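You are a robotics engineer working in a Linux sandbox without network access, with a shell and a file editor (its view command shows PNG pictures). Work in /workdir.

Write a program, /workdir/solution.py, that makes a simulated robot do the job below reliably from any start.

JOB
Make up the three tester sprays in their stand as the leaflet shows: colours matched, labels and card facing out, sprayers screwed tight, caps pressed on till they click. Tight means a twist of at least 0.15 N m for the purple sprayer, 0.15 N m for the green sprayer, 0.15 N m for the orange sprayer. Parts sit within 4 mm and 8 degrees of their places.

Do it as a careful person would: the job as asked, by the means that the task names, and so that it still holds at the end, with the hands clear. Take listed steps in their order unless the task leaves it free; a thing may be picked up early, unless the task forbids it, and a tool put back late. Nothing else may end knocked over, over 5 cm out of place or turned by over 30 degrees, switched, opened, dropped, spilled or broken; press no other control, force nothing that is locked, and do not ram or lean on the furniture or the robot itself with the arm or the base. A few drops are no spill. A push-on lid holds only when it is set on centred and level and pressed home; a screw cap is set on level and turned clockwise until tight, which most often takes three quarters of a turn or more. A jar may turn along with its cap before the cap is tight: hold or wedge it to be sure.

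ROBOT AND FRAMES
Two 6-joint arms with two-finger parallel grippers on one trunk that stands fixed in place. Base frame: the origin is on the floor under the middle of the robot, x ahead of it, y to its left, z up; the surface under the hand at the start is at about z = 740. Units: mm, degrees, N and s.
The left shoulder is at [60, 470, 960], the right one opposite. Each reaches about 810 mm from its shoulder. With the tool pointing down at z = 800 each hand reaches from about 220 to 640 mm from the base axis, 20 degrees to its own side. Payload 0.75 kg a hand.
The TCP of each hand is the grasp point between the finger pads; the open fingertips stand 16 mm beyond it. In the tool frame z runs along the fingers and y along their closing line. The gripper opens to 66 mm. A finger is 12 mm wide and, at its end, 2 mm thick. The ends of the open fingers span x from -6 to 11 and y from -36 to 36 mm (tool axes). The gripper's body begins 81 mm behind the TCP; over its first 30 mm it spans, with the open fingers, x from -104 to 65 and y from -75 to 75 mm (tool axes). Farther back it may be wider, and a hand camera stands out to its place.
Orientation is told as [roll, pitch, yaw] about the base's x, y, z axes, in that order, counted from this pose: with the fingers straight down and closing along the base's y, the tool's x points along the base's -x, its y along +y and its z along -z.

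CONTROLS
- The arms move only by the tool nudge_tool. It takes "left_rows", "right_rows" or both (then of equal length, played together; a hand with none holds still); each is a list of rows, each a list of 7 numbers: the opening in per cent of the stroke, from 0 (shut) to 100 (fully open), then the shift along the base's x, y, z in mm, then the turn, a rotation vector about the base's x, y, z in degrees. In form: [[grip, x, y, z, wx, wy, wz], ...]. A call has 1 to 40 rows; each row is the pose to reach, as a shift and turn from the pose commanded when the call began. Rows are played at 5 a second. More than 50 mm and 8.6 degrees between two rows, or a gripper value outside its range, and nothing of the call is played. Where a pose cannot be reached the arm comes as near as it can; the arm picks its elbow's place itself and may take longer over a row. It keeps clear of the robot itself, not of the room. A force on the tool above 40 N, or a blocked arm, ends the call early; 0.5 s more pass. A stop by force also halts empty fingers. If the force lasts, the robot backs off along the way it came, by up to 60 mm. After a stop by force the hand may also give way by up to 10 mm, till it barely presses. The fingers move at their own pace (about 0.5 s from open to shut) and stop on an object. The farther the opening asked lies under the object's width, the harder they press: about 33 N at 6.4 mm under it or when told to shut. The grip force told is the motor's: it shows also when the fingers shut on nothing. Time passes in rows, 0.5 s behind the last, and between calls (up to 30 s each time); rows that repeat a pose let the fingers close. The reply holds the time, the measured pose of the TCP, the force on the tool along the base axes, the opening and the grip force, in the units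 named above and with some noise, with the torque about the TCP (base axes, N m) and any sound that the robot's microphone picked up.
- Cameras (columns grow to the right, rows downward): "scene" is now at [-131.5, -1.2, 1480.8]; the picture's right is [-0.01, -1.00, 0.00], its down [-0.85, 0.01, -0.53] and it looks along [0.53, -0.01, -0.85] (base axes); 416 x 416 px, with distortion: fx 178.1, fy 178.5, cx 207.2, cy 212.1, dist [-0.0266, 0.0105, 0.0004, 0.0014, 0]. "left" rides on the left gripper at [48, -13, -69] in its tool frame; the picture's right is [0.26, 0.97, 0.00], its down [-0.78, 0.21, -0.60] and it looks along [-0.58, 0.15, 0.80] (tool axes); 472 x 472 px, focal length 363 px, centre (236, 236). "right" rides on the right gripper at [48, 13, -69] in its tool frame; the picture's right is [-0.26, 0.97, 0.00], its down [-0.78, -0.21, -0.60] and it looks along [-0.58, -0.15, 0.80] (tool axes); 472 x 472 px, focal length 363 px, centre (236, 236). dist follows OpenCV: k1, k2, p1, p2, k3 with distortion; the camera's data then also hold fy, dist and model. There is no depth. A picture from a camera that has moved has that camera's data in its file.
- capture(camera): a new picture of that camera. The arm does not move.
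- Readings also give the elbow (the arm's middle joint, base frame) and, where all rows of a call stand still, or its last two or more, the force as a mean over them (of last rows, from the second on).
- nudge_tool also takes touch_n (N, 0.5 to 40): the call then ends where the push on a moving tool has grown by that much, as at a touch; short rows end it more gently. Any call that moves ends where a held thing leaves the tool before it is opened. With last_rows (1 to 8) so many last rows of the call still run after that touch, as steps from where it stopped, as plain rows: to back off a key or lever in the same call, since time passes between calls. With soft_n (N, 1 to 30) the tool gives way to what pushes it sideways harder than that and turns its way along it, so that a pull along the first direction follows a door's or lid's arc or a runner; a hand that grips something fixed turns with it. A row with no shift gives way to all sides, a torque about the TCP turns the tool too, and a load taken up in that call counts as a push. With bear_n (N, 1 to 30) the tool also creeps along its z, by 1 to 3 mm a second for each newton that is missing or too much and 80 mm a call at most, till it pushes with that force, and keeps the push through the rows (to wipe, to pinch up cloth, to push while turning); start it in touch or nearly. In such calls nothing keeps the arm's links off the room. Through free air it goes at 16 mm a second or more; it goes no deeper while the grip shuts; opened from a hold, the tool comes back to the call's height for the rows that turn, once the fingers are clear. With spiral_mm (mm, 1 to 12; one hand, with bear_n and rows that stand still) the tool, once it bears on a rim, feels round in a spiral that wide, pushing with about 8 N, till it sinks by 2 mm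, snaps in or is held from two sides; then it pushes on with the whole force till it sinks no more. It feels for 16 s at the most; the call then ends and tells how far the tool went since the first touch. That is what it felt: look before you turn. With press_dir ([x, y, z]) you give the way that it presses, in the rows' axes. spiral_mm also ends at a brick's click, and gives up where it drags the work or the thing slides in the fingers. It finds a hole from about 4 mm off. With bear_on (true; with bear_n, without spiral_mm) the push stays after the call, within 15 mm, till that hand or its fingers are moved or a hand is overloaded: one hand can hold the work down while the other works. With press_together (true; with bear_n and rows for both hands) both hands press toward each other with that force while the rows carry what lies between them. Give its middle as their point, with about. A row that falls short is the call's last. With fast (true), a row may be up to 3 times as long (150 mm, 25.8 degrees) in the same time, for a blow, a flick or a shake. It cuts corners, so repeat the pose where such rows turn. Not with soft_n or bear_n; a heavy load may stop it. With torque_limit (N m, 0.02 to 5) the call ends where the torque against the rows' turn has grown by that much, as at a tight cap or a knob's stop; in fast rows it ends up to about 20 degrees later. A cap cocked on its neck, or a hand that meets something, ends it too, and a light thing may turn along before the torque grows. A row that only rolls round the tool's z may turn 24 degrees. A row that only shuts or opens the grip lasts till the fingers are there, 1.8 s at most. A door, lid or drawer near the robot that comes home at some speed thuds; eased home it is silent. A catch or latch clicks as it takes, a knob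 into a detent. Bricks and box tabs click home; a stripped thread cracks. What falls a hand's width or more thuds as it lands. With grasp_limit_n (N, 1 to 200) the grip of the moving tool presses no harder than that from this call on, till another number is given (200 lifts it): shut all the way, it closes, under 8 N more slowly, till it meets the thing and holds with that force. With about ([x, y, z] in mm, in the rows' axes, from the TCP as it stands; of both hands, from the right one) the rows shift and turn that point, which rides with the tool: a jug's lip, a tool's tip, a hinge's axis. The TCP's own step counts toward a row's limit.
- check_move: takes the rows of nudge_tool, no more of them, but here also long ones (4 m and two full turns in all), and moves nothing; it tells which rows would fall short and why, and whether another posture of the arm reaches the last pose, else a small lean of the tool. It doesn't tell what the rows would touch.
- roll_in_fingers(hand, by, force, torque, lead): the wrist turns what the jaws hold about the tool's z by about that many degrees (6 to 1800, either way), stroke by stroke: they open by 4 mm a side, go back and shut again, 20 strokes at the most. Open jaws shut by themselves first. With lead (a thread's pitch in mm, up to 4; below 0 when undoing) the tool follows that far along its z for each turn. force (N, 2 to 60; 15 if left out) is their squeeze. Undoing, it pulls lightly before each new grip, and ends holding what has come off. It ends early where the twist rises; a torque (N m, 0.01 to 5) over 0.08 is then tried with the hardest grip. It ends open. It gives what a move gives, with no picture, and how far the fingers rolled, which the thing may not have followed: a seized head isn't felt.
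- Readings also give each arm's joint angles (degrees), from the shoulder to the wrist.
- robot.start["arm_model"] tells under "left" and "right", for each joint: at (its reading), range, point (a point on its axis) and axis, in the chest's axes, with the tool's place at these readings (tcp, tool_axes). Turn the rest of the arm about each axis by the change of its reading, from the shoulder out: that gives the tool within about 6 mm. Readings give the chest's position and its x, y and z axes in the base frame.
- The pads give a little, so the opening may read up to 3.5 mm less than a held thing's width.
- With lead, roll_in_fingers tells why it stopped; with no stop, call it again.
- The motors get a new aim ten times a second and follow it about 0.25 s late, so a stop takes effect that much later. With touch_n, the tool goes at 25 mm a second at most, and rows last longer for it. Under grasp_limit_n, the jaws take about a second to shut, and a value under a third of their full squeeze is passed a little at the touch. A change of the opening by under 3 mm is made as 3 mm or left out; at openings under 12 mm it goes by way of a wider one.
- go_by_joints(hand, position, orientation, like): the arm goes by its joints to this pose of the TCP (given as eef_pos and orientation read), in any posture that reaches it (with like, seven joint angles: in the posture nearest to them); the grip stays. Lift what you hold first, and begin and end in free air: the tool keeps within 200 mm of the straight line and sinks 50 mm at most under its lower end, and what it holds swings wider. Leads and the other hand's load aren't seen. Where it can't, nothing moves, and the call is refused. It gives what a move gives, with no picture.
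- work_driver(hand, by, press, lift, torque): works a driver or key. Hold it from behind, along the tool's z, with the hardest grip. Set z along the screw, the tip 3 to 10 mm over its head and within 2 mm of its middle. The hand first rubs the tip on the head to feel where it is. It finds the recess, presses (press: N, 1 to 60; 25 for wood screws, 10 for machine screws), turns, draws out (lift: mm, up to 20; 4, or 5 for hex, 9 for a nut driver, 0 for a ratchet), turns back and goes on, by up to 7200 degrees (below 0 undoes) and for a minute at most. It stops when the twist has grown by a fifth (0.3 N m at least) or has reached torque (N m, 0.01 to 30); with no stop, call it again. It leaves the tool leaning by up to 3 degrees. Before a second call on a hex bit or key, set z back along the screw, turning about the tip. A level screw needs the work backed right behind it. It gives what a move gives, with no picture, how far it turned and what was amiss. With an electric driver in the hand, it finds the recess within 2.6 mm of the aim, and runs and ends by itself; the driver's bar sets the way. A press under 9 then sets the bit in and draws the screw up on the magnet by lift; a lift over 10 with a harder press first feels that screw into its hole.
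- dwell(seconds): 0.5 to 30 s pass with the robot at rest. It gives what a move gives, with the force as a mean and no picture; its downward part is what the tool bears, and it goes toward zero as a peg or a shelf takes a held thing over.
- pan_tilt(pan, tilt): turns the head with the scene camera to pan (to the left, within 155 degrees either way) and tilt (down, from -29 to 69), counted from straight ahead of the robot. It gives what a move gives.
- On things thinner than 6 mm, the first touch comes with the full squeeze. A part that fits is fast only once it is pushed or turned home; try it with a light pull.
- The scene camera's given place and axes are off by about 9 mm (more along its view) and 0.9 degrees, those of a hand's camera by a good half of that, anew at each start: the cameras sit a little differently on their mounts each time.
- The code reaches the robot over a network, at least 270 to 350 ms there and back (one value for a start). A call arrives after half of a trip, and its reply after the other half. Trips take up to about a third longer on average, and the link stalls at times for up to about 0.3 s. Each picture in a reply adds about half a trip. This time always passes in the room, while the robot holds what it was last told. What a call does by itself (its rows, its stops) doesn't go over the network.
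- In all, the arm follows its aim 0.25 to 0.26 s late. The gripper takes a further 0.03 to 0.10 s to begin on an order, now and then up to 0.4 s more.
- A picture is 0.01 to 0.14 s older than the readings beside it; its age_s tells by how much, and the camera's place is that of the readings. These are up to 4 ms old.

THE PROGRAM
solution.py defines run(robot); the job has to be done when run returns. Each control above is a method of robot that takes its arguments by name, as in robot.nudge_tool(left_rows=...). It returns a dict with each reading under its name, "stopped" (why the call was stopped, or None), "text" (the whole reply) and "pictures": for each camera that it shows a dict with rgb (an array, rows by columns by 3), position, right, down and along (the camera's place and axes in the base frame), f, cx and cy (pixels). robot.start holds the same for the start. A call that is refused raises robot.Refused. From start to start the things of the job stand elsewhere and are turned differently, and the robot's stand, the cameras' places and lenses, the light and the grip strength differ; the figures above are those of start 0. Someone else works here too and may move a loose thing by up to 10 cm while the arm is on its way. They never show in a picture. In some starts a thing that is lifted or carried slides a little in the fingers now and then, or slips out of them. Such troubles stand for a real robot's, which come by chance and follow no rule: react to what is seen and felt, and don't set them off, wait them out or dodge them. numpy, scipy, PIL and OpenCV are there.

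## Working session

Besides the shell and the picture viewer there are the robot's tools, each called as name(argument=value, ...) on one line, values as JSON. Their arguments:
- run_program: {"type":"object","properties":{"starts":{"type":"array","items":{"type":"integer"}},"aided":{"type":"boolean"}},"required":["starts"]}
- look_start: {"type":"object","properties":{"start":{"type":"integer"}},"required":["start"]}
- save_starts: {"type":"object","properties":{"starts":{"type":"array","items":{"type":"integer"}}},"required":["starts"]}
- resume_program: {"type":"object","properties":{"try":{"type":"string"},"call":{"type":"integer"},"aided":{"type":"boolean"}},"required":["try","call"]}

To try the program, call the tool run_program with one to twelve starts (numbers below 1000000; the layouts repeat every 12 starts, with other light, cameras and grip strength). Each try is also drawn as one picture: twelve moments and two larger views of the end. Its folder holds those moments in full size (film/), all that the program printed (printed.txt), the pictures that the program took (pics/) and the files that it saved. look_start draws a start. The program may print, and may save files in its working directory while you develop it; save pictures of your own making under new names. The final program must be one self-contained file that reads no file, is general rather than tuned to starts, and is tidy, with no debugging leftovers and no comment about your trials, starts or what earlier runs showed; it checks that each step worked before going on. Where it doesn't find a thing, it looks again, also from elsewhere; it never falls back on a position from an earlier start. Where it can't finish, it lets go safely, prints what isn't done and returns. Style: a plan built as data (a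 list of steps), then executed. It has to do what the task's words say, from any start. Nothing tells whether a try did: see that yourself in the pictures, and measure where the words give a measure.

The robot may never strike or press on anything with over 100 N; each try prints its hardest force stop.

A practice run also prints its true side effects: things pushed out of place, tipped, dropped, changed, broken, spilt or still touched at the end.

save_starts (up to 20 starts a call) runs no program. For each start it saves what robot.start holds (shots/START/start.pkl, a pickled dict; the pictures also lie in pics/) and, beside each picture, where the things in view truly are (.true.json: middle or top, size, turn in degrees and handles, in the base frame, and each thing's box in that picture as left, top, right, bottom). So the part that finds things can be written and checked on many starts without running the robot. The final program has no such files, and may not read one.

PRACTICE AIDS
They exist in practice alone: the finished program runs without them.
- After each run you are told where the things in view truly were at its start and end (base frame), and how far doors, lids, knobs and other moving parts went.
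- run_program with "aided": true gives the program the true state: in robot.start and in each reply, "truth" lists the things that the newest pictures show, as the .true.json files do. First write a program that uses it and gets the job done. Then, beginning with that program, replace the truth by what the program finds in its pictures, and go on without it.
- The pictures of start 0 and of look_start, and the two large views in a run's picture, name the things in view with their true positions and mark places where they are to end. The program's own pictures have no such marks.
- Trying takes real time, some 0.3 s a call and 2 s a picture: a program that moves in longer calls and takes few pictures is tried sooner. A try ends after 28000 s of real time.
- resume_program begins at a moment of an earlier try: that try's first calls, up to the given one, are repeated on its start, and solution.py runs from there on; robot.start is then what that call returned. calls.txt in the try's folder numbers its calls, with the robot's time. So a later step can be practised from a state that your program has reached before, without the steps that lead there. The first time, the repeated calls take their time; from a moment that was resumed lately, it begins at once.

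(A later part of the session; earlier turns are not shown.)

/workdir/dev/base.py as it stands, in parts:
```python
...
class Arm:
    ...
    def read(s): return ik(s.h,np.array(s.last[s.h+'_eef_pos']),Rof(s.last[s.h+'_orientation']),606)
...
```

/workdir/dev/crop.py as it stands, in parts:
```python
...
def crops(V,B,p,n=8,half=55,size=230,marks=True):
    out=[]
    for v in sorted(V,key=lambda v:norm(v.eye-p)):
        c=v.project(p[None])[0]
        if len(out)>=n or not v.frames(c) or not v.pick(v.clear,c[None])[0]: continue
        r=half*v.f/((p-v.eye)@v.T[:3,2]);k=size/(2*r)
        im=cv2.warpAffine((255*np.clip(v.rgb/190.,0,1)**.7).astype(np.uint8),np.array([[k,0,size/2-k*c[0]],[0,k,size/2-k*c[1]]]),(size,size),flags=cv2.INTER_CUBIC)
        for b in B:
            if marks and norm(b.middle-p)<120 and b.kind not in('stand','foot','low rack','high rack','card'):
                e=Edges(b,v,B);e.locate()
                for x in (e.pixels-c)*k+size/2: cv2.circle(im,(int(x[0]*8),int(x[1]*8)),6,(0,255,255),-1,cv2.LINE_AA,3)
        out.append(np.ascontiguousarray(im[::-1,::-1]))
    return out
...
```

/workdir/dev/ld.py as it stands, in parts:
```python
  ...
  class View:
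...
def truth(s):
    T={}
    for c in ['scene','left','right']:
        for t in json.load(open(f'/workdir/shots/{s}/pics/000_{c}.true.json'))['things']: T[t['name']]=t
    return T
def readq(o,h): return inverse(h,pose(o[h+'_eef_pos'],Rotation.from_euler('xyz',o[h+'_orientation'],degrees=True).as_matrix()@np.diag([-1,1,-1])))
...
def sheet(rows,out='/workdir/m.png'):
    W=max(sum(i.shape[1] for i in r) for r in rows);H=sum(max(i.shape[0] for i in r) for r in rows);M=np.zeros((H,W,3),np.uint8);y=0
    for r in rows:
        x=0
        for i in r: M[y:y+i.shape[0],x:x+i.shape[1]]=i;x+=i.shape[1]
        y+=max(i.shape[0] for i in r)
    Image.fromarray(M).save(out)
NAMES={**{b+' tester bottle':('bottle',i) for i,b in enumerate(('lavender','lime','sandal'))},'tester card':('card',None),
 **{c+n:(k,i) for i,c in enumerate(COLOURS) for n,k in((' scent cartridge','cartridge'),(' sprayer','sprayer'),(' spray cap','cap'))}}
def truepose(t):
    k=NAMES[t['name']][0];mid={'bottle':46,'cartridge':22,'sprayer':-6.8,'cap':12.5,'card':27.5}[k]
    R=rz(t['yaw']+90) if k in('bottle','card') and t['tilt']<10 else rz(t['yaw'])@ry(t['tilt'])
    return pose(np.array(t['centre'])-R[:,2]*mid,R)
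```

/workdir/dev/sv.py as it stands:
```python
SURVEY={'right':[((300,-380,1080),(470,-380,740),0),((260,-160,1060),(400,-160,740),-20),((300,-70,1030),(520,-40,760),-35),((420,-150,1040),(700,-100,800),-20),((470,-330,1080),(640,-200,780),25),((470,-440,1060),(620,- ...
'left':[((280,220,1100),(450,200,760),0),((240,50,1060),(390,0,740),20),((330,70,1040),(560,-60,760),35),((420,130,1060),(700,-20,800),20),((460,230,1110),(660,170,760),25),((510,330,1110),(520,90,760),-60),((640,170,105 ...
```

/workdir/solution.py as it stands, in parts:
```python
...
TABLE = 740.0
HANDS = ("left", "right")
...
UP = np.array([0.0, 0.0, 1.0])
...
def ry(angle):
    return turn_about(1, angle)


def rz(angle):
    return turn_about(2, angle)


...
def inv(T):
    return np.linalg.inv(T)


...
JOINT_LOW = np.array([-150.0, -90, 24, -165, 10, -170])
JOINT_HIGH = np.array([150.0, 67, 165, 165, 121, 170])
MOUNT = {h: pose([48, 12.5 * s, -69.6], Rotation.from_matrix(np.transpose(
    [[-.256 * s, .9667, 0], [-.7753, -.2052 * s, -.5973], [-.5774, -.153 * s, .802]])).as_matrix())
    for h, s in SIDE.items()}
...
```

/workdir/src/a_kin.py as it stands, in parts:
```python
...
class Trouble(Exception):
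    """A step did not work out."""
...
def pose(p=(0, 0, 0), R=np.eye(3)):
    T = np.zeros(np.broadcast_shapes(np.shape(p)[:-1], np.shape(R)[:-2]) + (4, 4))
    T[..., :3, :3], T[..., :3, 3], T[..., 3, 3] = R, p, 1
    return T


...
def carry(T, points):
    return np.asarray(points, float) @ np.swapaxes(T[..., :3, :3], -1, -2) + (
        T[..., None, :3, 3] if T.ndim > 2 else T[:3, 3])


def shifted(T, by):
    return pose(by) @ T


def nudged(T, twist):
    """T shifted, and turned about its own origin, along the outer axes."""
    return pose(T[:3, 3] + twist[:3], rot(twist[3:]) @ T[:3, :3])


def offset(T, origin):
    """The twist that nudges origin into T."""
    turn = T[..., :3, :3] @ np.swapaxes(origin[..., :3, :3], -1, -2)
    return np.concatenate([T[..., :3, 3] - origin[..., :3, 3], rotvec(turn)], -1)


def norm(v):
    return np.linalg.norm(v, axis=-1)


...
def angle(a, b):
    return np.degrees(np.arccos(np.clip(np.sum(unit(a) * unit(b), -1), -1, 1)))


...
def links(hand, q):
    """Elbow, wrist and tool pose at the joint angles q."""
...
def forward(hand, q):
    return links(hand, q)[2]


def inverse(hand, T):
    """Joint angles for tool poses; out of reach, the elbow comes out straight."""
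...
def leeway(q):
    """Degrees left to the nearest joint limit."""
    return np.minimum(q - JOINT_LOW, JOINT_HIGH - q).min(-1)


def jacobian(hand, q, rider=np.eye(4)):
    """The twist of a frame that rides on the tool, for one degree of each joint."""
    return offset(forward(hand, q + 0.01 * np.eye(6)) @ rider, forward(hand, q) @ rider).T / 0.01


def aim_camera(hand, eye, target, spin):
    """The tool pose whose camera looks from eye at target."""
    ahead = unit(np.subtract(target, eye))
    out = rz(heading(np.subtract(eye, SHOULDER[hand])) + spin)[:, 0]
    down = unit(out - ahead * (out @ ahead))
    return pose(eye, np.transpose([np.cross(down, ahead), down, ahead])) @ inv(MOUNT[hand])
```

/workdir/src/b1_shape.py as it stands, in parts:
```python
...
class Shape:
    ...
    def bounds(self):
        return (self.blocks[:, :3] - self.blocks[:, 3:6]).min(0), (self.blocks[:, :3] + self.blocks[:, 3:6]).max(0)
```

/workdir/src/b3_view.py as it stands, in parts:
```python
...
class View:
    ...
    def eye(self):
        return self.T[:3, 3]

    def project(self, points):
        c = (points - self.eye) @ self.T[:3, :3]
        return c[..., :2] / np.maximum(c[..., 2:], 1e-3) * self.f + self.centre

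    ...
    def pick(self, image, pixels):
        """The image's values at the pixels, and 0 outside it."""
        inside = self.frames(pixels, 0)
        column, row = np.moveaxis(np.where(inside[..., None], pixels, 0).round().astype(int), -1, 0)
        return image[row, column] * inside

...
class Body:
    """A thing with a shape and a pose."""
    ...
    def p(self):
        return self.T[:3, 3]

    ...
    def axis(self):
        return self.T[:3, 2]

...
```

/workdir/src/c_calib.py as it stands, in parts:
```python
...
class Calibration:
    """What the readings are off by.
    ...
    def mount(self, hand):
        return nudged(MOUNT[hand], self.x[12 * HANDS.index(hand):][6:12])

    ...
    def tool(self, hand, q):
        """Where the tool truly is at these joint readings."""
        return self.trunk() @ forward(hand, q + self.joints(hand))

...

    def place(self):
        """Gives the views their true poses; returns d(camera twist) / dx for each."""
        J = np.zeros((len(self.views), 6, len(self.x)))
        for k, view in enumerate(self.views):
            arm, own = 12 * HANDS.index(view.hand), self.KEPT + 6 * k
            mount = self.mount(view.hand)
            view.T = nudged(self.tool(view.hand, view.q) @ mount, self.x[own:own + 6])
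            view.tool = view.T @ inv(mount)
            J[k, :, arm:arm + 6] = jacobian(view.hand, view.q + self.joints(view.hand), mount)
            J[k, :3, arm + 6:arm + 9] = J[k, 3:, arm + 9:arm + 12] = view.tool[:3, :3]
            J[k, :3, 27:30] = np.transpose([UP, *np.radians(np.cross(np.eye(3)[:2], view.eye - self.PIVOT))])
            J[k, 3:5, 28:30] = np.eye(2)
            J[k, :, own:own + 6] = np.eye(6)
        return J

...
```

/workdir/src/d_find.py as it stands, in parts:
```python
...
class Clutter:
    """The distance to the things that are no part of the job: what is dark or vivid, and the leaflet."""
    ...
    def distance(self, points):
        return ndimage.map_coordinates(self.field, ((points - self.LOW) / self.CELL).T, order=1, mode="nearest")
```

View /workdir/m.png

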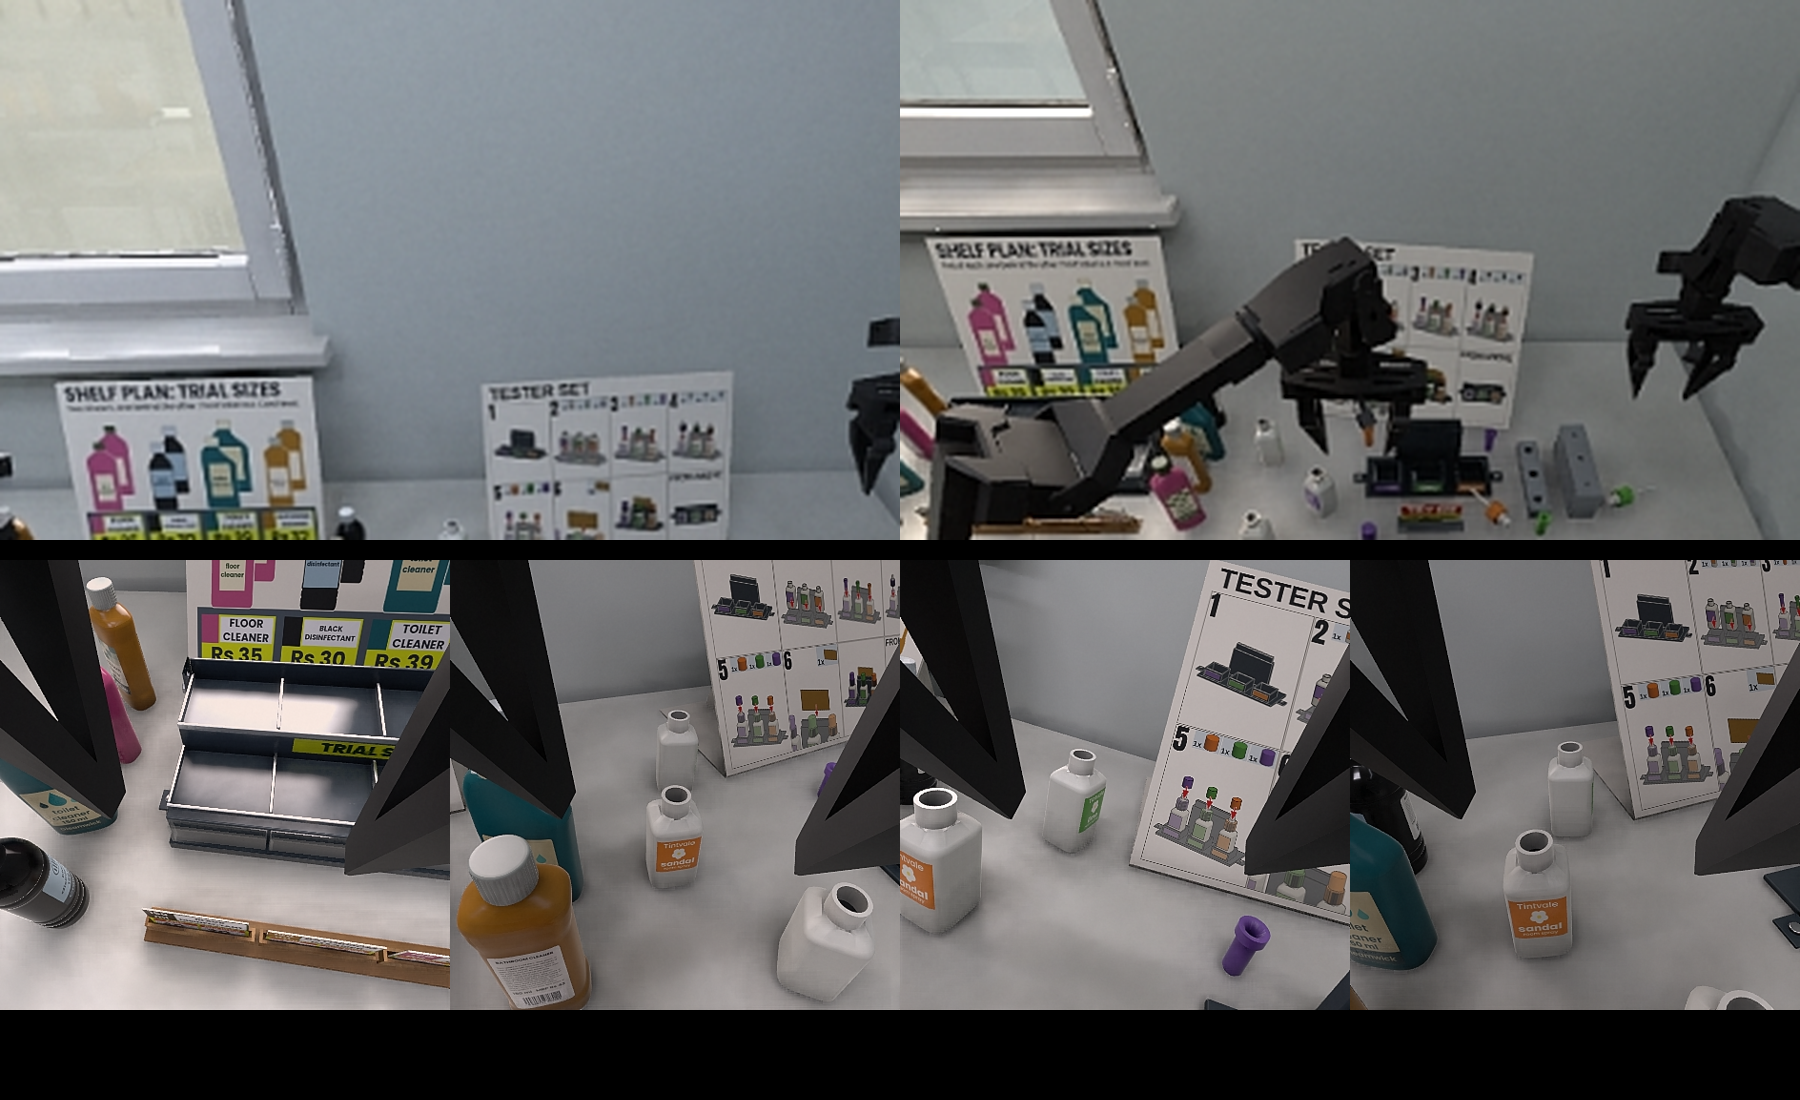

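```bash
cd /workdir && cat > dev/cov.py <<'E'
exec(open('/workdir/dev/ld.py').read())
exec(open('/workdir/dev/sv.py').read())
S={'right':[((330,-520,1080),(440,-520,740),10),((250,-360,1080),(330,-340,740),-20),((260,-160,1060),(350,-160,740),-20),((300,-70,1030),(520,-40,760),-35),((420,-150,1040),(700,-100,800),-20),((470,-330,1080),(660,-230,770),25),((500,-500,1070),(650,-470,740),20),((560,-420,1060),(560,-150,760),85),((650,-260,1040),(620,-220,740),150),((600,-90,1040),(570,-60,740),-150),((430,-200,1040),(390,-120,740),-140),((430,-250,1080),(450,-430,740),-100)],
'left':[((330,330,1130),(470,330,740),0),((260,200,1100),(370,190,740),20),((240,50,1060),(360,0,740),20),((330,70,1040),(560,-60,760),35),((420,130,1060),(700,-20,800),20),((470,200,1110),(690,220,750),40),((510,330,1110),(520,90,760),-60),((640,170,1050),(600,130,740),-150),((520,60,1040),(460,40,740),150),((500,100,1080),(560,300,740),110)]}
ims=[]
for SV in (SURVEY,S):
  g=np.stack(np.meshgrid(np.arange(200,860,5.),np.arange(-700,520,5.),[765.],indexing='ij'),-1)[:,:,0];n=np.zeros(g.shape[:2])
  for h in HANDS:
    for e,t,s in SV[h]:
        T=aim_camera(h,e,t,s);q=inverse(h,T);err=norm(forward(h,q)[:3,3]-T[:3,3])
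        if SV is S:print(h,e,q.round(),'leeway %.0f'%leeway(q),'tcp',T[:3,3].round(),'err %.0f'%err)
        C=T@MOUNT[h];v=View(h,dict(rgb=np.zeros((472,472,3),np.uint8)+100,f=363,cx=236,cy=236,position=C[:3,3],right=C[:3,0],down=C[:3,1],along=C[:3,2]),66)
        n+=v.pick(v.clear,v.project(g))*(norm(g-v.eye)<480)
  im=cv2.resize(cv2.applyColorMap((n*36).clip(0,255).astype(np.uint8),cv2.COLORMAP_JET)[...,::-1],None,fx=3,fy=3,interpolation=0).copy()
  for s in range(12):
    for nm,t in truth(s).items():
        if 'centre' in t: p=t['centre'];cv2.circle(im,(int((p[1]+700)*.6),int((p[0]-200)*.6)),3,(255,255,255) if nm in NAMES else (0,0,0),-1)
  ims.append(im[::-1,::-1])
sheet([ims])
E
python3 dev/cov.py
```

```text
left (330, 330, 1130) [-30.   7.  86.   8. 107.  12.] leeway 14 tcp [ 357.  331. 1049.] err 0
left (260, 200, 1100) [-51.  14.  82.   1. 106.  -4.] leeway 15 tcp [ 284.  199. 1018.] err 0
left (240, 50, 1060) [-66.  42.  44.   4. 113.  -4.] leeway 8 tcp [269.  39. 980.] err 0
left (330, 70, 1040) [-52.  30.  63.  -4.  78. -16.] leeway 37 tcp [380.  42. 977.] err 0
left (420, 130, 1060) [-41.  31.  56.  -1.  77.  -4.] leeway 32 tcp [ 477.   99. 1004.] err 0
left (470, 200, 1110) [-29.  47.  20.  -4. 116. -22.] leeway -4 tcp [ 513.  204. 1036.] err 0
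left (510, 330, 1110) [-22.  35.  42.  -2. 110.  70.] leeway 11 tcp [ 512.  283. 1039.] err 0
left (640, 170, 1050) [-32.  46.  41.  12.  65. 156.] leeway 14 tcp [631. 159. 966.] err 0
left (520, 60, 1040) [ -34.   38.   61.  -35.   61. -119.] leeway 29 tcp [504.  53. 956.] err 0
left (500, 100, 1080) [-34.  55.  11.  -6. 114. -92.] leeway -13 tcp [ 512.  141. 1006.] err 7
right (330, -520, 1080) [ -8.   2. 101.  -2.  95. -22.] leeway 26 tcp [ 355. -520.  998.] err 0
right (250, -360, 1080) [ 24.  -7. 113.   6.  96.  -2.] leeway 25 tcp [ 268. -356.  997.] err 0
right (260, -160, 1060) [ 55.  23.  78.  -1. 105.   5.] leeway 16 tcp [ 282. -161.  977.] err 0
right (300, -70, 1030) [ 59.  35.  57. -11.  94.  20.] leeway 27 tcp [353. -64. 963.] err 0
right (420, -150, 1040) [ 44.  33.  58. -17.  83.   7.] leeway 34 tcp [ 483. -139.  984.] err 0
right (470, -330, 1080) [ 24.  24.  67. -11.  89. -34.] leeway 32 tcp [ 512. -309. 1009.] err 0
right (500, -500, 1070) [ -1.  32.  57.  -6. 102. -32.] leeway 19 tcp [ 534. -494.  992.] err 0
right (560, -420, 1060) [ 10.  31.  57.   5.  90. -96.] leeway 31 tcp [ 560. -364.  995.] err 0
right (650, -260, 1040) [  24.   38.   58.  -14.   57. -153.] leeway 17 tcp [ 643. -249.  956.] err 0
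right (600, -90, 1040) [ 28.  49.  42.  31.  63. 123.] leeway 18 tcp [592. -80. 956.] err 0
right (430, -200, 1040) [ 22.  11. 110.  62.  51.  78.] leeway 41 tcp [ 420. -176.  959.] err 0
right (430, -250, 1080) [21. 16. 80. 10. 91. 76.] leeway 30 tcp [ 434. -288. 1004.] err 0
```

View /workdir/m.png

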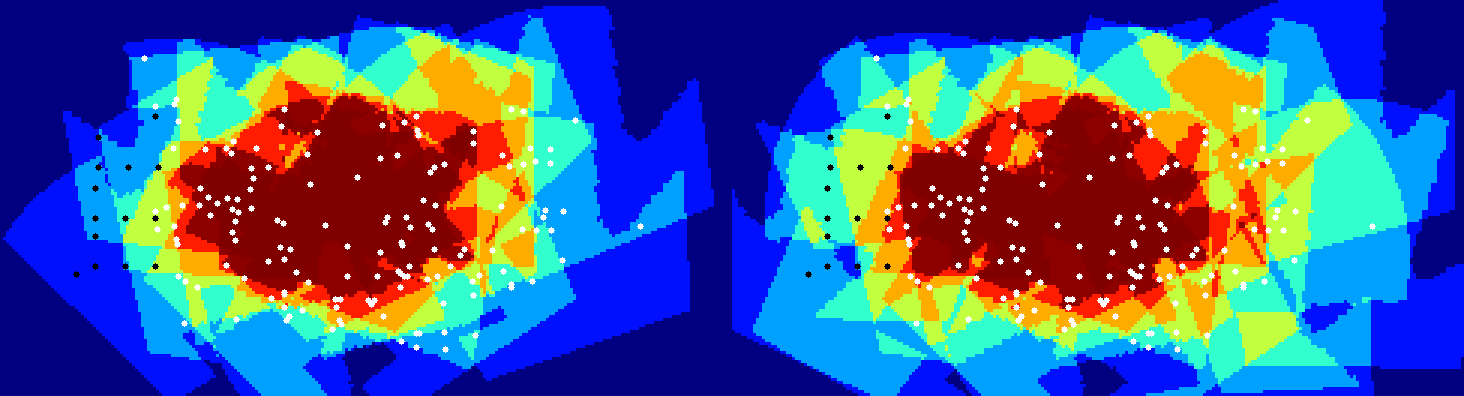

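```bash
cd /workdir && cat dev/fr.py && cat > dev/stiff.py <<'E'
exec(open('/workdir/dev/ld.py').read())
def levers(h,q):
    a=np.array([[e[2],w[2],T[2,3]] for e,w,T in (links(h,x) for x in np.r_[[q],q+.01*np.eye(6)])]);return np.degrees((a[1:]-a[0])/.01)/1000
W=np.array([[0,0,0],[1.01,1.22,.74],[0,1.96,0],[0,0,2.48],[0,0,1.96],[0,0,0]])
for run in('007_start12','007_start14','007_start17','007_start21'):
  L=pickle.load(open(f'runs/{run}/log.pkl','rb'))
  for h in HANDS:
    D=[];
    for n,kw,o,t in L:
        if 'aim' in o and h+'_rows' in kw:
            q=readq(o,h);J=jacobian(h,q);tau=np.degrees(J[:3].T@o[h+'_ft_force'])/1000+J[3:].T@o[h+'_ft_torque']
            D.append([o['aim'][h]-q-(W*levers(h,q)).sum(1),tau,(W*levers(h,q)).sum(1)])
    D=np.array(D);r=[]
    for j in range(6):
        A=np.c_[D[:,1,j],D[:,2,j],np.ones(len(D))];x=np.linalg.lstsq(A,D[:,0,j],rcond=None)[0];r.append([*x,np.std(D[:,0,j]-A@x),np.std(D[:,0,j])])
    r=np.array(r);print(run,h,'deg/Nm',r[:,0],'sag',r[:,1],'c',r[:,2],'res',r[:,3],'of',r[:,4])
print(L[30][2]['text'])
E
python3 dev/stiff.py
```

```text
exec(open('/workdir/dev/ld.py').read())
def readq(o,h): return inverse(h,pose(o[h+'_eef_pos'],Rotation.from_euler('xyz',o[h+'_orientation'],degrees=True).as_matrix()@np.diag([-1,1,-1])))
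def grav(h,q):
    # torque arms (m) about each joint of unit weights at elbow, wrist, along the hand, and off the hand's axis
    def pts(q):
        e,w,T=links(h,q);return np.array([e[2],w[2],T[2,3],carry(T,[-100,0,0])[2]-T[2,3]])
    return np.array([(pts(q+.01*d)-pts(q))/np.radians(.01)/1000 for d in np.eye(6)])
D={}
for s in(12,14,17,21):
    L=pickle.load(open(f'/workdir/runs/007_start{s}/log.pkl','rb'))
    for h in HANDS:
        rows=[];prev=None
        for n,k,o,t in L:
            if n!='nudge_tool':continue
            q=readq(o,h)
            if prev is not None and h+'_rows' in k: rows.append((o['aim'][h],q,q-prev,o['aim'][h]-pa))
            prev=q;pa=o['aim'][h]
        D[s,h]=np.array(rows)
if __name__=='__main__':
  for j in range(6):
    print('joint',j)
    for (s,h),d in D.items():
        aim,q,dq,da=d.transpose(1,0,2);G=np.array([grav(h,x)[j] for x in q])
        ok=(abs(dq[:,j])>.4)&(np.sign(dq[:,j])==np.sign(da[:,j]));sg=np.sign(dq[:,j])
        cols=[G[:,i] for i in ([],[0,1,2],[1,2],[2,3],[2,3],[3])[j]]
        A=np.c_[np.ones(len(q)),sg,*cols][ok];y=(aim-q)[ok,j];x=np.linalg.lstsq(A,y,rcond=None)[0];r=y-A@x
        big=abs(dq[ok,j])>6
        print(s,h,ok.sum(),x,'rms %.3f'%r.std(),'big %.3f small %.3f'%((r*sg[ok])[big].mean(),(r*sg[ok])[~big].mean()))
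007_start12 left deg/Nm [-0.38 -0.12 -0.53 -0.39 -0.01 -5.23] sag [ 0.   -0.41 -2.71  0.43 -0.39  0.  ] c [ 0.04 -0.41 -1.42 -0.01 -0.01  0.01] res [0.25 0.53 0.28 0.21 0.22 0.28] of [0.27 0.54 0.49 0.22 0.22 0.34]
007_start12 right deg/Nm [-0.1  -0.48 -0.51 -0.31  0.01 -4.92] sag [ 0.   -0.39 -0.8   0.36  0.11  0.  ] c [ 0.03 -0.33 -0.33  0.02 -0.03 -0.09] res [0.26 0.56 0.26 0.25 0.22 0.28] of [0.26 0.61 0.46 0.25 0.22 0.33]
007_start14 left deg/Nm [-0.15 -0.39 -0.54 -0.52  0.   -5.97] sag [ 0.   -0.09  0.59 -0.22  0.35  0.  ] c [ 0.01 -0.04  0.4   0.01  0.07  0.01] res [0.24 0.6  0.26 0.24 0.23 0.31] of [0.25 0.62 0.49 0.24 0.24 0.39]
007_start14 right deg/Nm [-0.12 -0.35 -0.45 -0.43 -0.05 -4.56] sag [ 0.   -0.71  3.33  0.22 -0.33  0.  ] c [-0.01 -0.68  2.    0.03 -0.03 -0.06] res [0.29 0.5  0.27 0.2  0.21 0.24] of [0.29 0.56 0.44 0.21 0.21 0.29]
007_start17 left deg/Nm [-0.32 -0.36 -0.45 -0.08 -0.13 -5.49] sag [ 0.   -0.57  0.69  0.27  0.49  0.  ] c [-0.   -0.55  0.48  0.05 -0.01  0.  ] res [0.26 0.53 0.37 0.22 0.24 0.28] of [0.28 0.57 0.51 0.22 0.25 0.35]
007_start17 right deg/Nm [-0.21 -0.55 -0.53 -0.17 -0.1  -4.14] sag [ 0.   -0.71  0.74  0.22  0.39  0.  ] c [-0.03 -0.54  0.6   0.08 -0.07 -0.12] res [0.28 0.5  0.34 0.33 0.25 0.37] of [0.29 0.56 0.5  0.33 0.26 0.4 ]
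007_start21 left deg/Nm [-0.25 -0.08 -0.39  0.12 -0.05 -6.5 ] sag [ 0.   -0.7  -3.6   0.53  0.45  0.  ] c [-0.07 -0.69 -1.94 -0.09  0.07 -0.  ] res [0.27 0.55 0.37 0.24 0.25 0.33] of [0.28 0.58 0.49 0.25 0.26 0.4 ]
007_start21 right deg/Nm [-0.17 -0.18 -0.55 -0.09  0.03 -6.19] sag [ 0.   -0.16  0.92  0.56  0.21  0.  ] c [ 0.01 -0.21  0.64 -0.06  0.01 -0.01] res [0.26 0.5  0.29 0.22 0.25 0.32] of [0.26 0.51 0.5  0.23 0.25 0.4 ]
clock: 56.1
left_eef_pos: [313.8, 468.3, 1058.4]
left_orientation: [0.1, 0.8, -0.4]
left_ft_force: [0.7, -0.3, 0.4]
left_ft_torque: [0.0, -0.01, -0.02]
left_finger_gap: 66.0
left_grasp_force: 0.1
left_joint angles: [0.5, -19.3, 0.0, 110.2, -0.1, 90.0, 0.0]
left_elbow: [17.1, 470.1, 1262.9]
right_eef_pos: [510.3, -302.1, 993.5]
right_orientation: [-3.1, 4.1, 58.3]
right_ft_force: [4.6, 2.1, 1.9]
right_ft_torque: [-0.01, -0.01, -0.03]
right_finger_gap: 66.0
right_grasp_force: 0.0
right_joint angles: [22.5, 26.2, 0.0, 65.9, -5.0, 89.5, -35.8]
right_elbow: [232.0, -398.8, 1202.9]
right joints allow a turn about the tool's z of: [210.0, -130.0]
chest position: [0.1, -0.1, 959.9]
chest axes: [[1.0, 0.0, 0.0], [0.0, 1.0, 0.0], [0.0, 0.0, 1.0]]
head pan, tilt: [-6.6, 44.8]
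```

```bash
cd /workdir && cat > src/e_arm.py <<'E'


# -------------------------------------------------------------------- arms

OPEN = 66.0
PARKED = np.array([0.0, -20, 110, 0, 90, 0])


def sag(hand, q):
    """How far the joints rest below their aim, for each row of joint angles."""
    def heights(angles):
        elbow, wrist, T = links(hand, angles)
        return np.stack([elbow[..., 2], wrist[..., 2], T[..., 2, 3]], -1)

    levers = np.degrees(heights(q[..., None, :] + 0.01 * np.eye(6)) - heights(q)[..., None, :]) / 10
    return np.sum(levers * [[0, 0, 0], [1.01, 1.22, 0.74], [0, 1.96, 0], [0, 0, 2.48], [0, 0, 1.96], [0, 0, 0]], -1)


def stiction(sags):
    """How far the aim must lead a joint to move it."""
    return [0.3, 0.13, 0.28, 0.15, 0.13, 0.33] + abs(sags) * [0, 0.52, 0.37, 0, 0, 0]


def subdivide(hand, path, pace):
    """The path of joint angles in steps that one row may make."""
    rows = [path[0]]
    for a, b in zip(path, path[1:]):
        T = forward(hand, np.linspace(a, b, 11))
        steps = offset(T[1:], T[:-1]) * 10 / pace
        rows += list(np.linspace(a, b, int(max(norm(steps[:, :3]).max() / 34, norm(steps[:, 3:]).max() / 6)) + 2)[1:])
    return np.array(rows)


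class Arm:
    """Moves one arm along true poses, making up for its sag and friction."""
    COMPLIANCE = np.array([0.3, 0.3, 0.3, 1.0, 1.0, 2.0])    # degrees for each N m

    def __init__(self, robot, hand, calibration):
        self.robot, self.hand, self.calibration = robot, hand, calibration
        self.opening, self.tweak, self.bias, self.heard = OPEN, np.zeros(6), np.zeros(6), ""
        self.read(robot.start)
        self.guess_aim()

    def read(self, reply):
        R = Rotation.from_euler("xyz", reply[self.hand + "_orientation"], degrees=True).as_matrix()
        self.q = inverse(self.hand, pose(reply[self.hand + "_eef_pos"], R * [-1, 1, -1])) + self.tweak
        self.gap, self.squeeze = reply[self.hand + "_finger_gap"], reply[self.hand + "_grasp_force"]
        self.force, self.torque = np.array(reply[self.hand + "_ft_force"]), np.array(reply[self.hand + "_ft_torque"])
        self.heard += reply["text"]

    def guess_aim(self):
        self.aim, self.bias, self.trust = self.q + sag(self.hand, self.q), np.zeros(6), 0

    @property
    def T(self):
        return self.calibration.tool(self.hand, self.q)

    def angles(self, T):
        return self.calibration.angles(self.hand, T)

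    def reset(self):
        """Goes to the parking place from any posture."""
        T = forward(self.hand, PARKED)
        angles = Rotation.from_matrix(T[:3, :3] * [-1, 1, -1]).as_euler("xyz", degrees=True)
        self.read(self.robot.go_by_joints(hand=self.hand, position=T[:3, 3].tolist(), orientation=angles.tolist()))
        self.aim, self.bias, self.trust = PARKED, np.zeros(6), 3

    def play(self, aims, **options):
        for first in range(0, len(aims), 25):
            some = aims[first:first + 25]
            twists = offset(forward(self.hand, some), forward(self.hand, self.aim))
            rows = np.c_[np.full(len(some), 100 * self.opening / OPEN), twists].tolist()
            reply = self.robot.nudge_tool(**{self.hand + "_rows": rows}, **options)
            self.read(reply)
            self.aim = some[-1]
            if reply["stopped"]:
                self.guess_aim()
                raise Trouble(f"the {self.hand} arm was stopped: {reply['stopped']}")

    def follow(self, path, pace=1.0, push=None, **options):
        """Goes through these joint angles; push is a force and torque (N, N m) to bear at the same time."""
        rows = subdivide(self.hand, [self.q, *path], pace)
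        moves, sags = np.diff(rows, axis=0), sag(self.hand, rows)
        ways = np.clip(np.r_[moves[:1], moves] / 0.04, -1, 1)
        aims = rows + sags + ways * stiction(sags) + self.bias
        if push is not None:
            J = jacobian(self.hand, rows[-1])
            aims[1:] += self.COMPLIANCE * (np.degrees(J[:3].T @ push[:3]) / 1000 + J[3:].T @ push[3:])
        self.play(aims, **options)
        if push is None:
            self.trust = min(self.trust + 1, 4)
            self.bias += (abs(moves[-1]) > 0.1) * np.clip(rows[-1] - self.q, -0.6, 0.6) / self.trust

    def line(self, T, step=12.0, **options):
        """Goes straight to a pose."""
        start = self.T
        twist = offset(T, start)
        count = int(max(norm(twist[:3]) / step, norm(twist[3:]) / 5)) + 1
        path = self.angles(np.array([nudged(start, twist * (k + 1) / count) for k in range(count)]))
        if leeway(path).min() < -3:
            raise Trouble(f"the {self.hand} arm cannot reach there")
        self.follow(path, **options)

    def settle(self, T, within=0.7, point=(0, 0, 0), tries=4):
        """Goes to a pose, and corrects till a point of the tool is that near its place."""
        for _ in range(tries):
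            self.line(T)
            if norm(carry(self.T, point) - carry(T, point)) < within:
                break

    def jaws(self, opening, force=200):
        self.opening = opening
        self.play(np.tile(self.aim, (3 if opening else 6, 1)), grasp_limit_n=force)

    def look(self):
        view = View(self.hand, self.robot.capture(camera=self.hand)["pictures"][self.hand], self.gap)
        self.tweak, self.q = self.tweak + view.q - self.q, view.q
        self.calibration.pose_view(view)
        return view
E
cat > src/f_plan.py <<'E'


# ---------------------------------------------------------------- planning

PAD = np.array([3.2, 0, 15.4])    # the middle between the fingertips, in the tool frame
BACK_OFF = 36.0


def finger_balls():
    rows = []
    for back in (0, 3, 6.5, 10.5, 15, 20, 26, 33, 41, 50, 60, 72, 86):
        wide = min(back, 65)
        xs, ys = np.linspace(-1.2 - 0.358 * wide, 8.6 + 0.202 * wide, 4), np.linspace(0.099 * wide, 2 + 0.437 * wide, 3)
        rows += [(x, y, 15.4 - back, 0.05 * back) for x in xs for y in ys if x in xs[[0, 3]] or y != ys[1]]
    return np.array(rows)


FINGER_BALLS = finger_balls()
BODY_BALLS = np.array([(-4, y, -90, 24) for y in range(-60, 61, 20)] + [(x, 0, -105, 30) for x in (-45, -65, -85)]
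                      + [(53, y, -83, 22) for y in (-12, 12)] + [(25, 0, -100, 25)]
                      + [(0, 0, z, 46) for z in (-135, -165, -200)], float)


def hand_balls(gap):
    """Balls (x, y, z, radius in the tool frame) that cover the gripper."""
    finger = FINGER_BALLS + [0, gap / 2, 0, 0]
    return np.r_[finger, finger * [1, -1, 1, 1], BODY_BALLS]


def part_balls(part):
    """Balls (in the part's frame) that roughly fill it."""
    balls = []
    for block in part.shape.blocks:
        radius = min(max(block[3:6].min(), 2.5), 11)
        spans = np.maximum(block[3:6] - radius, 0)
        grid = itertools.product(*(np.linspace(-s, s, int(np.ceil(2 * s / max(radius, 6))) + 1) for s in spans))
        balls += [(*block[:3] + point, radius) for point in grid if not block[6] or norm(point[:2]) <= spans[0] * 1.2]
    return np.array(balls)


class Grasps:
    """The ways to hold a kind of part. Along the second axis of poses lie those that its symmetry makes alike."""
    SECTIONS = {    # height on the part, width there, reaches of the fingertips past that place, cost
        "bottle": [(85, 22, (7,), 0)],
        "cartridge": [(40.5, 21.2, (3, 6), 0), (26, 14.3, (3,), 2)],
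        "sprayer": [(13, 30.8, (3, 8), 0), (18, 30.8, (7,), 0.2), (6, 30.8, (5,), 0.4)],
        "cap": [(15, 25.5, (3, 8), 0), (8, 25.5, (5,), 0.5)]}

    def __init__(self, kind):
        leans, turns = np.arange(-170.0, 181, 10), np.arange(0, 360.0, 15)
        if kind == "card":
            ways = [(pose([0, y, 48], rz(turn) @ ry(180 - lean)), 1, 8, abs(y) / 40)
                    for y in (-40, -20, 0, 20, 40) for turn in (90, -90) for lean in leans if abs(lean) < 85]
            turns = np.zeros(1)
        else:
            ways = [(pose(height * UP, ry(180 - lean)), width, reach, cost + (reach < 4) * 0.7)
                    for height, width, reaches, cost in self.SECTIONS[kind] for reach in reaches for lean in leans
                    if kind != "bottle" or abs(lean) < 95]
        poses = np.array([T @ pose(reach * UP - PAD) for T, _, reach, _ in ways])
        self.widths, self.costs = np.array([(width, cost) for _, width, _, cost in ways]).T
        self.poses = pose(R=rz(turns)) @ poses[:, None]
        if kind == "bottle":
            self.poses = self.poses.reshape(-1, 1, 4, 4)
            self.widths, self.costs = np.repeat(self.widths, len(turns)), np.repeat(self.costs, len(turns))
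        shape = SHAPES[kind, None if kind == "card" else 0]
        for k, (T, width) in enumerate(zip(self.poses[:, 0], self.widths)):
            balls = hand_balls(width + 3)
            if (shape.distance(carry(T, balls[:, :3])) - balls[:, 3] * (balls[:, 2] < -25)).min() < 1.2:
                self.costs[k] = np.inf


GRASPS = {kind: Grasps(kind) for kind in ("bottle", "cartridge", "sprayer", "cap", "card")}
LIFT = {"bottle": 40, "cartridge": 48, "sprayer": 85, "cap": 32, "card": 36}


class Planner:
    """Chooses grasps, ways and viewpoints that keep clear of what is on the bench."""

    def __init__(self, calibration, bodies, clutter):
        self.calibration, self.bodies, self.clutter = calibration, bodies, clutter

    def room(self, T, balls, skip=(), most=30.0):
        """For each pose, how far these balls stay from all else. The table and the stand may be brushed."""
        points = carry(T.reshape(-1, 4, 4), balls[:, :3]).reshape(-1, 3)
        radii = np.resize(balls[:, 3], len(points))
        room = np.minimum(points[:, 2] - TABLE + 3, self.clutter.distance(points)) - radii
        low = np.flatnonzero(points[:, 2] - radii < TABLE + 170 + most)
        for body in self.bodies:
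            if all(body is not other for other in skip):
                local = carry(inv(body.T), points[low])
                near = np.maximum(body.shape.bounds[0] - local, local - body.shape.bounds[1]).max(1) < radii[low] + most
                apart = body.shape.distance(local[near]) - radii[low[near]] + (body.kind == "stand")
                room[low[near]] = np.minimum(room[low[near]], apart)
        return np.minimum(room.reshape(*T.shape[:-2], len(balls)).min(-1), most)

    def access(self, hand, part, T, width, lift, skip):
        """The cost of holding the part with the tool at each of these poses; infinite where it cannot be done."""
        cost, ok = np.full(len(T), np.inf), np.flatnonzero(T[:, 2, 2] < 0.05)
        stops = np.array([T[ok], T[ok] @ pose(-BACK_OFF / 2 * UP), T[ok] @ pose(-BACK_OFF * UP), shifted(T[ok], lift * UP)])
        q = self.calibration.angles(hand, stops)
        spare = np.where(np.ptp(q, axis=0).max(1) < 50, leeway(q).min(0), -1)
        keep = spare > 2
        ok, spare, stops, room = ok[keep], spare[keep], stops[:3, keep], np.full(keep.sum(), 14.0)
        for stop in stops:
            alive = room > 1.5
            room[alive] = np.minimum(room[alive], self.room(stop[alive], hand_balls(width + 9), skip, 14))
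        tilt = angle(T[ok, :3, 2], -UP)
        cost[ok] = np.where(room > 1.5, 12 / room.clip(1) + 8 / spare + (tilt / 55) ** 2
                            + (abs(T[ok, 2, 1]) / 0.4) ** 2 + abs(q[0, keep, 5]) / 250, np.inf)
        return cost

    def grasp_costs(self, part, place, tight):
        """Costs by hand, way and turn of holding the part at this place."""
        grasps, lift = GRASPS[part.kind], LIFT[part.kind] if tight else 25
        costs = np.full((2,) + grasps.poses.shape[:2], np.inf)
        for hand, cost in zip(HANDS, costs):
            for width in np.unique(grasps.widths):
                ways = (grasps.widths == width) & np.isfinite(grasps.costs)
                T = (place @ grasps.poses[ways]).reshape(-1, 4, 4)
                cost[ways] = self.access(hand, part, T, width, lift, [part]).reshape(-1, cost.shape[1])
        return costs + grasps.costs[:, None] / 2

    def free_spots(self, part, count):
        """Places on the table with room round them, spread out, those nearest to both arms first."""
        spots = np.array(list(itertools.product(range(270, 640, 20), range(-500, 300, 20), [TABLE])))
        room = self.room(pose(spots), np.array([[0, 0, 90, 0.0], [0, 0, 60, 0], [0, 0, 130, 0]]), [part], 90)
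        flat = pose(spots + 87 * UP)
        room = np.minimum(room, self.room(flat, np.array([[0, 0, 0, 0.0]]), [part], 90))
        for body in self.bodies:
            if body is not part:
                room = np.minimum(room, body.shape.distance(carry(inv(body.T), spots + 12 * UP)))
        worth = np.where(room > 42, room.clip(0, 75) * 3 - norm(spots[:, :2] - [320, 0]), -np.inf)
        chosen = []
        while len(chosen) < count and worth.max() > -np.inf:
            chosen.append(spots[worth.argmax()])
            worth[norm(spots - chosen[-1]) < 50 + 15 * len(chosen)] = -np.inf
        return chosen

    def rests(self, part):
        """Where the part may be put down on its way: (pose, whether it sits in a hole, cost)."""
        rests = []
        for spot in self.free_spots(part, 6) if part.kind != "card" else ():
            if part.kind == "bottle":
                rests += [(pose(spot, rz(turn)), False, 0) for turn in range(0, 360, 45)]
            elif part.kind != "sprayer":
                rests.append((pose(spot), False, 0))
            if part.kind == "sprayer" or (part.kind != "bottle" and part.axis[2] < 0.7):
                lying = pose(part.shape.blocks[:, 3].max() * UP, ry(90)) @ pose(-part.shape.blocks[0, 2] * UP)
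                rests += [(pose(spot, rz(turn)) @ lying, False, 1) for turn in range(0, 360, 60)]
        rack, height = {"sprayer": ("high rack", 60), "cartridge": ("low rack", 4)}.get(part.kind, ("", 0))
        rests += [(body.T @ pose([x, 0, height]), True, 1.5) for body in self.bodies if body.kind == rack for x in (-60, 0, 60)]
        balls = part_balls(part)
        return [rest for rest in rests if self.room(
            shifted(rest[0], 8 * UP * (not rest[1])), balls, [part] + [b for b in self.bodies if b.kind == rack and rest[1]]) > 6 - 6 * rest[1]]

    def route(self, part, goal):
        """The first leg of the cheapest way to the goal, or with no goal to any rest: cost, hand, grasp at
        both ends, width, place, and whether the part sits in a hole there."""
        places = [(part.T, True, 0)] + ([(goal, True, 0)] if goal is not None else [])
        costs = [self.grasp_costs(part, T, tight) for T, tight, _ in places]
        if goal is None or (costs[0].min(2) + costs[1].min(2)).min() > 11:
            places += self.rests(part) if costs[0].min() < np.inf else []
            costs += [self.grasp_costs(part, T, tight) for T, tight, _ in places[len(costs):]]
        best, tolls = np.array([c.min(2).ravel() for c in costs]), np.array([toll for _, _, toll in places])
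        legs = np.array([(b + best).min(1) for b in best]) + tolls + 2
        legs[:, 0] = np.inf
        left = np.where(np.arange(len(places)) == 1, 0, np.inf if goal is not None else 0)
        for _ in range(3):
            left = np.minimum(left, (legs + left).min(1))
        to = (legs[0] + left).argmin()
        hand, way = np.unravel_index((best[0] + best[to]).argmin(), costs[0].shape[:2])
        grasps = GRASPS[part.kind]
        ends = [grasps.poses[way, costs[k][hand, way].argmin()] for k in (0, to)]
        return legs[0, to] + left[to], HANDS[hand], *ends, grasps.widths[way], *places[to][:2]

    def way(self, hand, start, end, balls, skip=()):
        """Joint angles to go through from start to end with these balls on the tool."""
        def raised(q, by):
            return np.clip(q - by * np.array([0, 1, -0.35, 0, -0.65, 0]), JOINT_LOW + 1, JOINT_HIGH - 1)

        lifts = (0, 6, 13, 22, 34)
        paths = [[start, raised(start, a), raised(end, b), end] for a in lifts for b in lifts]
        paths += [[start, raised(start, a), np.r_[start[0], PARKED[1:]], np.r_[end[0], PARKED[1:]], raised(end, a), end]
                  for a in lifts[1:4]]
        worth = []
        for path in paths:
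            T = self.calibration.tool(hand, subdivide(hand, path, 0.6))
            room = self.room(T, balls, skip)
            steps = norm(np.diff(T[:, :3, 3], axis=0))
            gone = np.r_[0, np.cumsum(steps)]
            wanted = np.minimum(28, np.minimum(room[0] + 0.25 * gone, room[-1] + 0.25 * (gone[-1] - gone)) - 2)
            worth.append((min(0, (room - wanted).min()), -len(T), room[1:-1].min(initial=30) - min(room[0], room[-1], 4)))
        best = max(range(len(paths)), key=lambda k: worth[k])
        if worth[best][2] < -3:
            raise Trouble(f"the {hand} arm has no clear way")
        return paths[best][1:]
E
python3 - <<'E'
s=open('/workdir/src/c_calib.py').read()
s=s.replace('''    def place(self):
        """Gives''','''    def pose_view(self, view):
        view.tool = self.tool(view.hand, view.q)
        view.T = view.tool @ self.mount(view.hand)

    def place(self):
        """Gives''')
open('/workdir/src/c_calib.py','w').write(s)
E
cat > dev/tplan.py <<'E'
t0=__import__('time').time()
exec(open('/workdir/dev/ld.py').read());print('load %.1f'%(time.time()-t0),{k:(g.poses.shape,np.isfinite(g.costs).sum()) for k,g in GRASPS.items()})
STAND={3:(500,-110),4:(500,-60),10:(500,-60),11:(500,-160),8:(500,-210)}
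GOALZ={'bottle':4,'cartridge':4+92-36.2,'sprayer':4+78,'cap':4+78+23.5}
def world(s):
    S=pose([*STAND.get(s,(550,-60)),740]);C=Clutter.__new__(Clutter);C.field=np.full(Clutter.SIZE,200.)
    if os.path.exists(f'/tmp/w_{s}.pkl'):
        x,cloud,B,Ts,C.field=pickle.load(open(f'/tmp/w_{s}.pkl','rb'));B=[Body(*b) for b in B];S=B[0].T
        TR={NAMES[n]:t_ for n,t_ in truth(s).items() if n in NAMES}
        B=[b for b in B if b.kind!='bottle']+[Body('bottle',c,truepose(TR['bottle',c])) for c in range(3)]
    else: B=[Body('stand',None,S),Body('foot',None,S@pose([-100,0,0])),Body('low rack',None,S@pose([0,-190,0])),Body('high rack',None,S@pose([0,-265,0])),Body('card',None,S@pose([-100,0,5]))]
    for n,t in truth(s).items():
        if n in NAMES and not any((b.kind,b.colour)==NAMES[n] for b in B): B.append(Body(*NAMES[n],truepose(t)))
    cells=C.LOW+10*np.indices(C.SIZE).reshape(3,-1).T;d=np.maximum(np.maximum(S[1,3]+392-cells[:,1],cells[:,2]-900),S[0,3]-115-cells[:,0]);C.field=np.minimum(C.field,d.reshape(C.SIZE))
    return S,Planner(Calibration(),B,C)
if __name__=='__main__':
  for s in map(int,sys.argv[1:]):
    S,P=world(s);out=[];t=time.time()
    for b in P.bodies:
        if b.kind=='sprayer' and (abs(carry(inv(S),b.core)[:2])<[40,110]).all():
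            r=P.route(b,None);out.append(f'away {b} {r[0]:.1f} {r[1][0]}{angle(r[2][:3,2],-UP):.0f}>{r[5][:3,3].round()}');b.T=r[5]
    for kind in('bottle','cartridge','sprayer','cap','card'):
        for c in (range(3) if kind!='card' else [None]):
            b=[b for b in P.bodies if (b.kind,b.colour)==(kind,c)]
            goal=S@pose([0,POCKET_YS[c],GOALZ[kind]] if c is not None else [SLOT_X,0,83])
            if not b: P.bodies.append(Body(kind,c,goal));continue
            b=b[0];txt=f'{kind[:4]}{c}'
            for k in range(4):
                cost,h,g0,g1,w,T,tight=P.route(b,goal)
                if not np.isfinite(cost): txt+=' NONE';break
                txt+=f' {cost:.0f}{h[0]}{angle(g0[:3,2],-UP):.0f}';b.T=T
                if T is goal:break
                txt+='R' if tight else '>'
            b.T=goal;out.append(txt)
    print(s,'%.0fs'%(time.time()-t),' | '.join(out),flush=True)
E
(timeout 570 python3 dev/tplan.py 0 1 2 3 4 5 > /tmp/a.txt 2>&1 &) ; timeout 570 python3 dev/tplan.py 6 7 8 9 10 11 > /tmp/b.txt 2>&1; sleep 20; cat /tmp/a.txt /tmp/b.txt
```

```text
load 0.6 {'bottle': ((456, 1, 4, 4), np.int64(444)), 'cartridge': ((108, 24, 4, 4), np.int64(92)), 'sprayer': ((144, 24, 4, 4), np.int64(142)), 'cap': ((108, 24, 4, 4), np.int64(108)), 'card': ((170, 1, 4, 4), np.int64(158))}
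Traceback (most recent call last):
  File "/workdir/dev/tplan.py", line 29, in <module>
    cost,h,g0,g1,w,T,tight=P.route(b,goal)
                           ~~~~~~~^^^^^^^^
  File "/workdir/src/f_plan.py", line 162, in route
    places += self.rests(part) if costs[0].min() < np.inf else []
              ~~~~~~~~~~^^^^^^
  File "/workdir/src/f_plan.py", line 153, in rests
    return [rest for rest in rests if self.room(
                                      ~~~~~~~~~^
  File "/workdir/src/f_plan.py", line 84, in room
    points = carry(T.reshape(-1, 4, 4), balls[:, :3]).reshape(-1, 3)
                                        ~~~~~^^^^^^^
IndexError: too many indices for array: array is 1-dimensional, but 2 were indexed
load 0.6 {'bottle': ((456, 1, 4, 4), np.int64(444)), 'cartridge': ((108, 24, 4, 4), np.int64(92)), 'sprayer': ((144, 24, 4, 4), np.int64(142)), 'cap': ((108, 24, 4, 4), np.int64(108)), 'card': ((170, 1, 4, 4), np.int64(158))}
Traceback (most recent call last):
  File "/workdir/dev/tplan.py", line 29, in <module>
    cost,h,g0,g1,w,T,tight=P.route(b,goal)
                           ~~~~~~~^^^^^^^^
  File "/workdir/src/f_plan.py", line 162, in route
    places += self.rests(part) if costs[0].min() < np.inf else []
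              ~~~~~~~~~~^^^^^^
  File "/workdir/src/f_plan.py", line 153, in rests
    return [rest for rest in rests if self.room(
                                      ~~~~~~~~~^
  File "/workdir/src/f_plan.py", line 84, in room
    points = carry(T.reshape(-1, 4, 4), balls[:, :3]).reshape(-1, 3)
                                        ~~~~~^^^^^^^
IndexError: too many indices for array: array is 1-dimensional, but 2 were indexed
```

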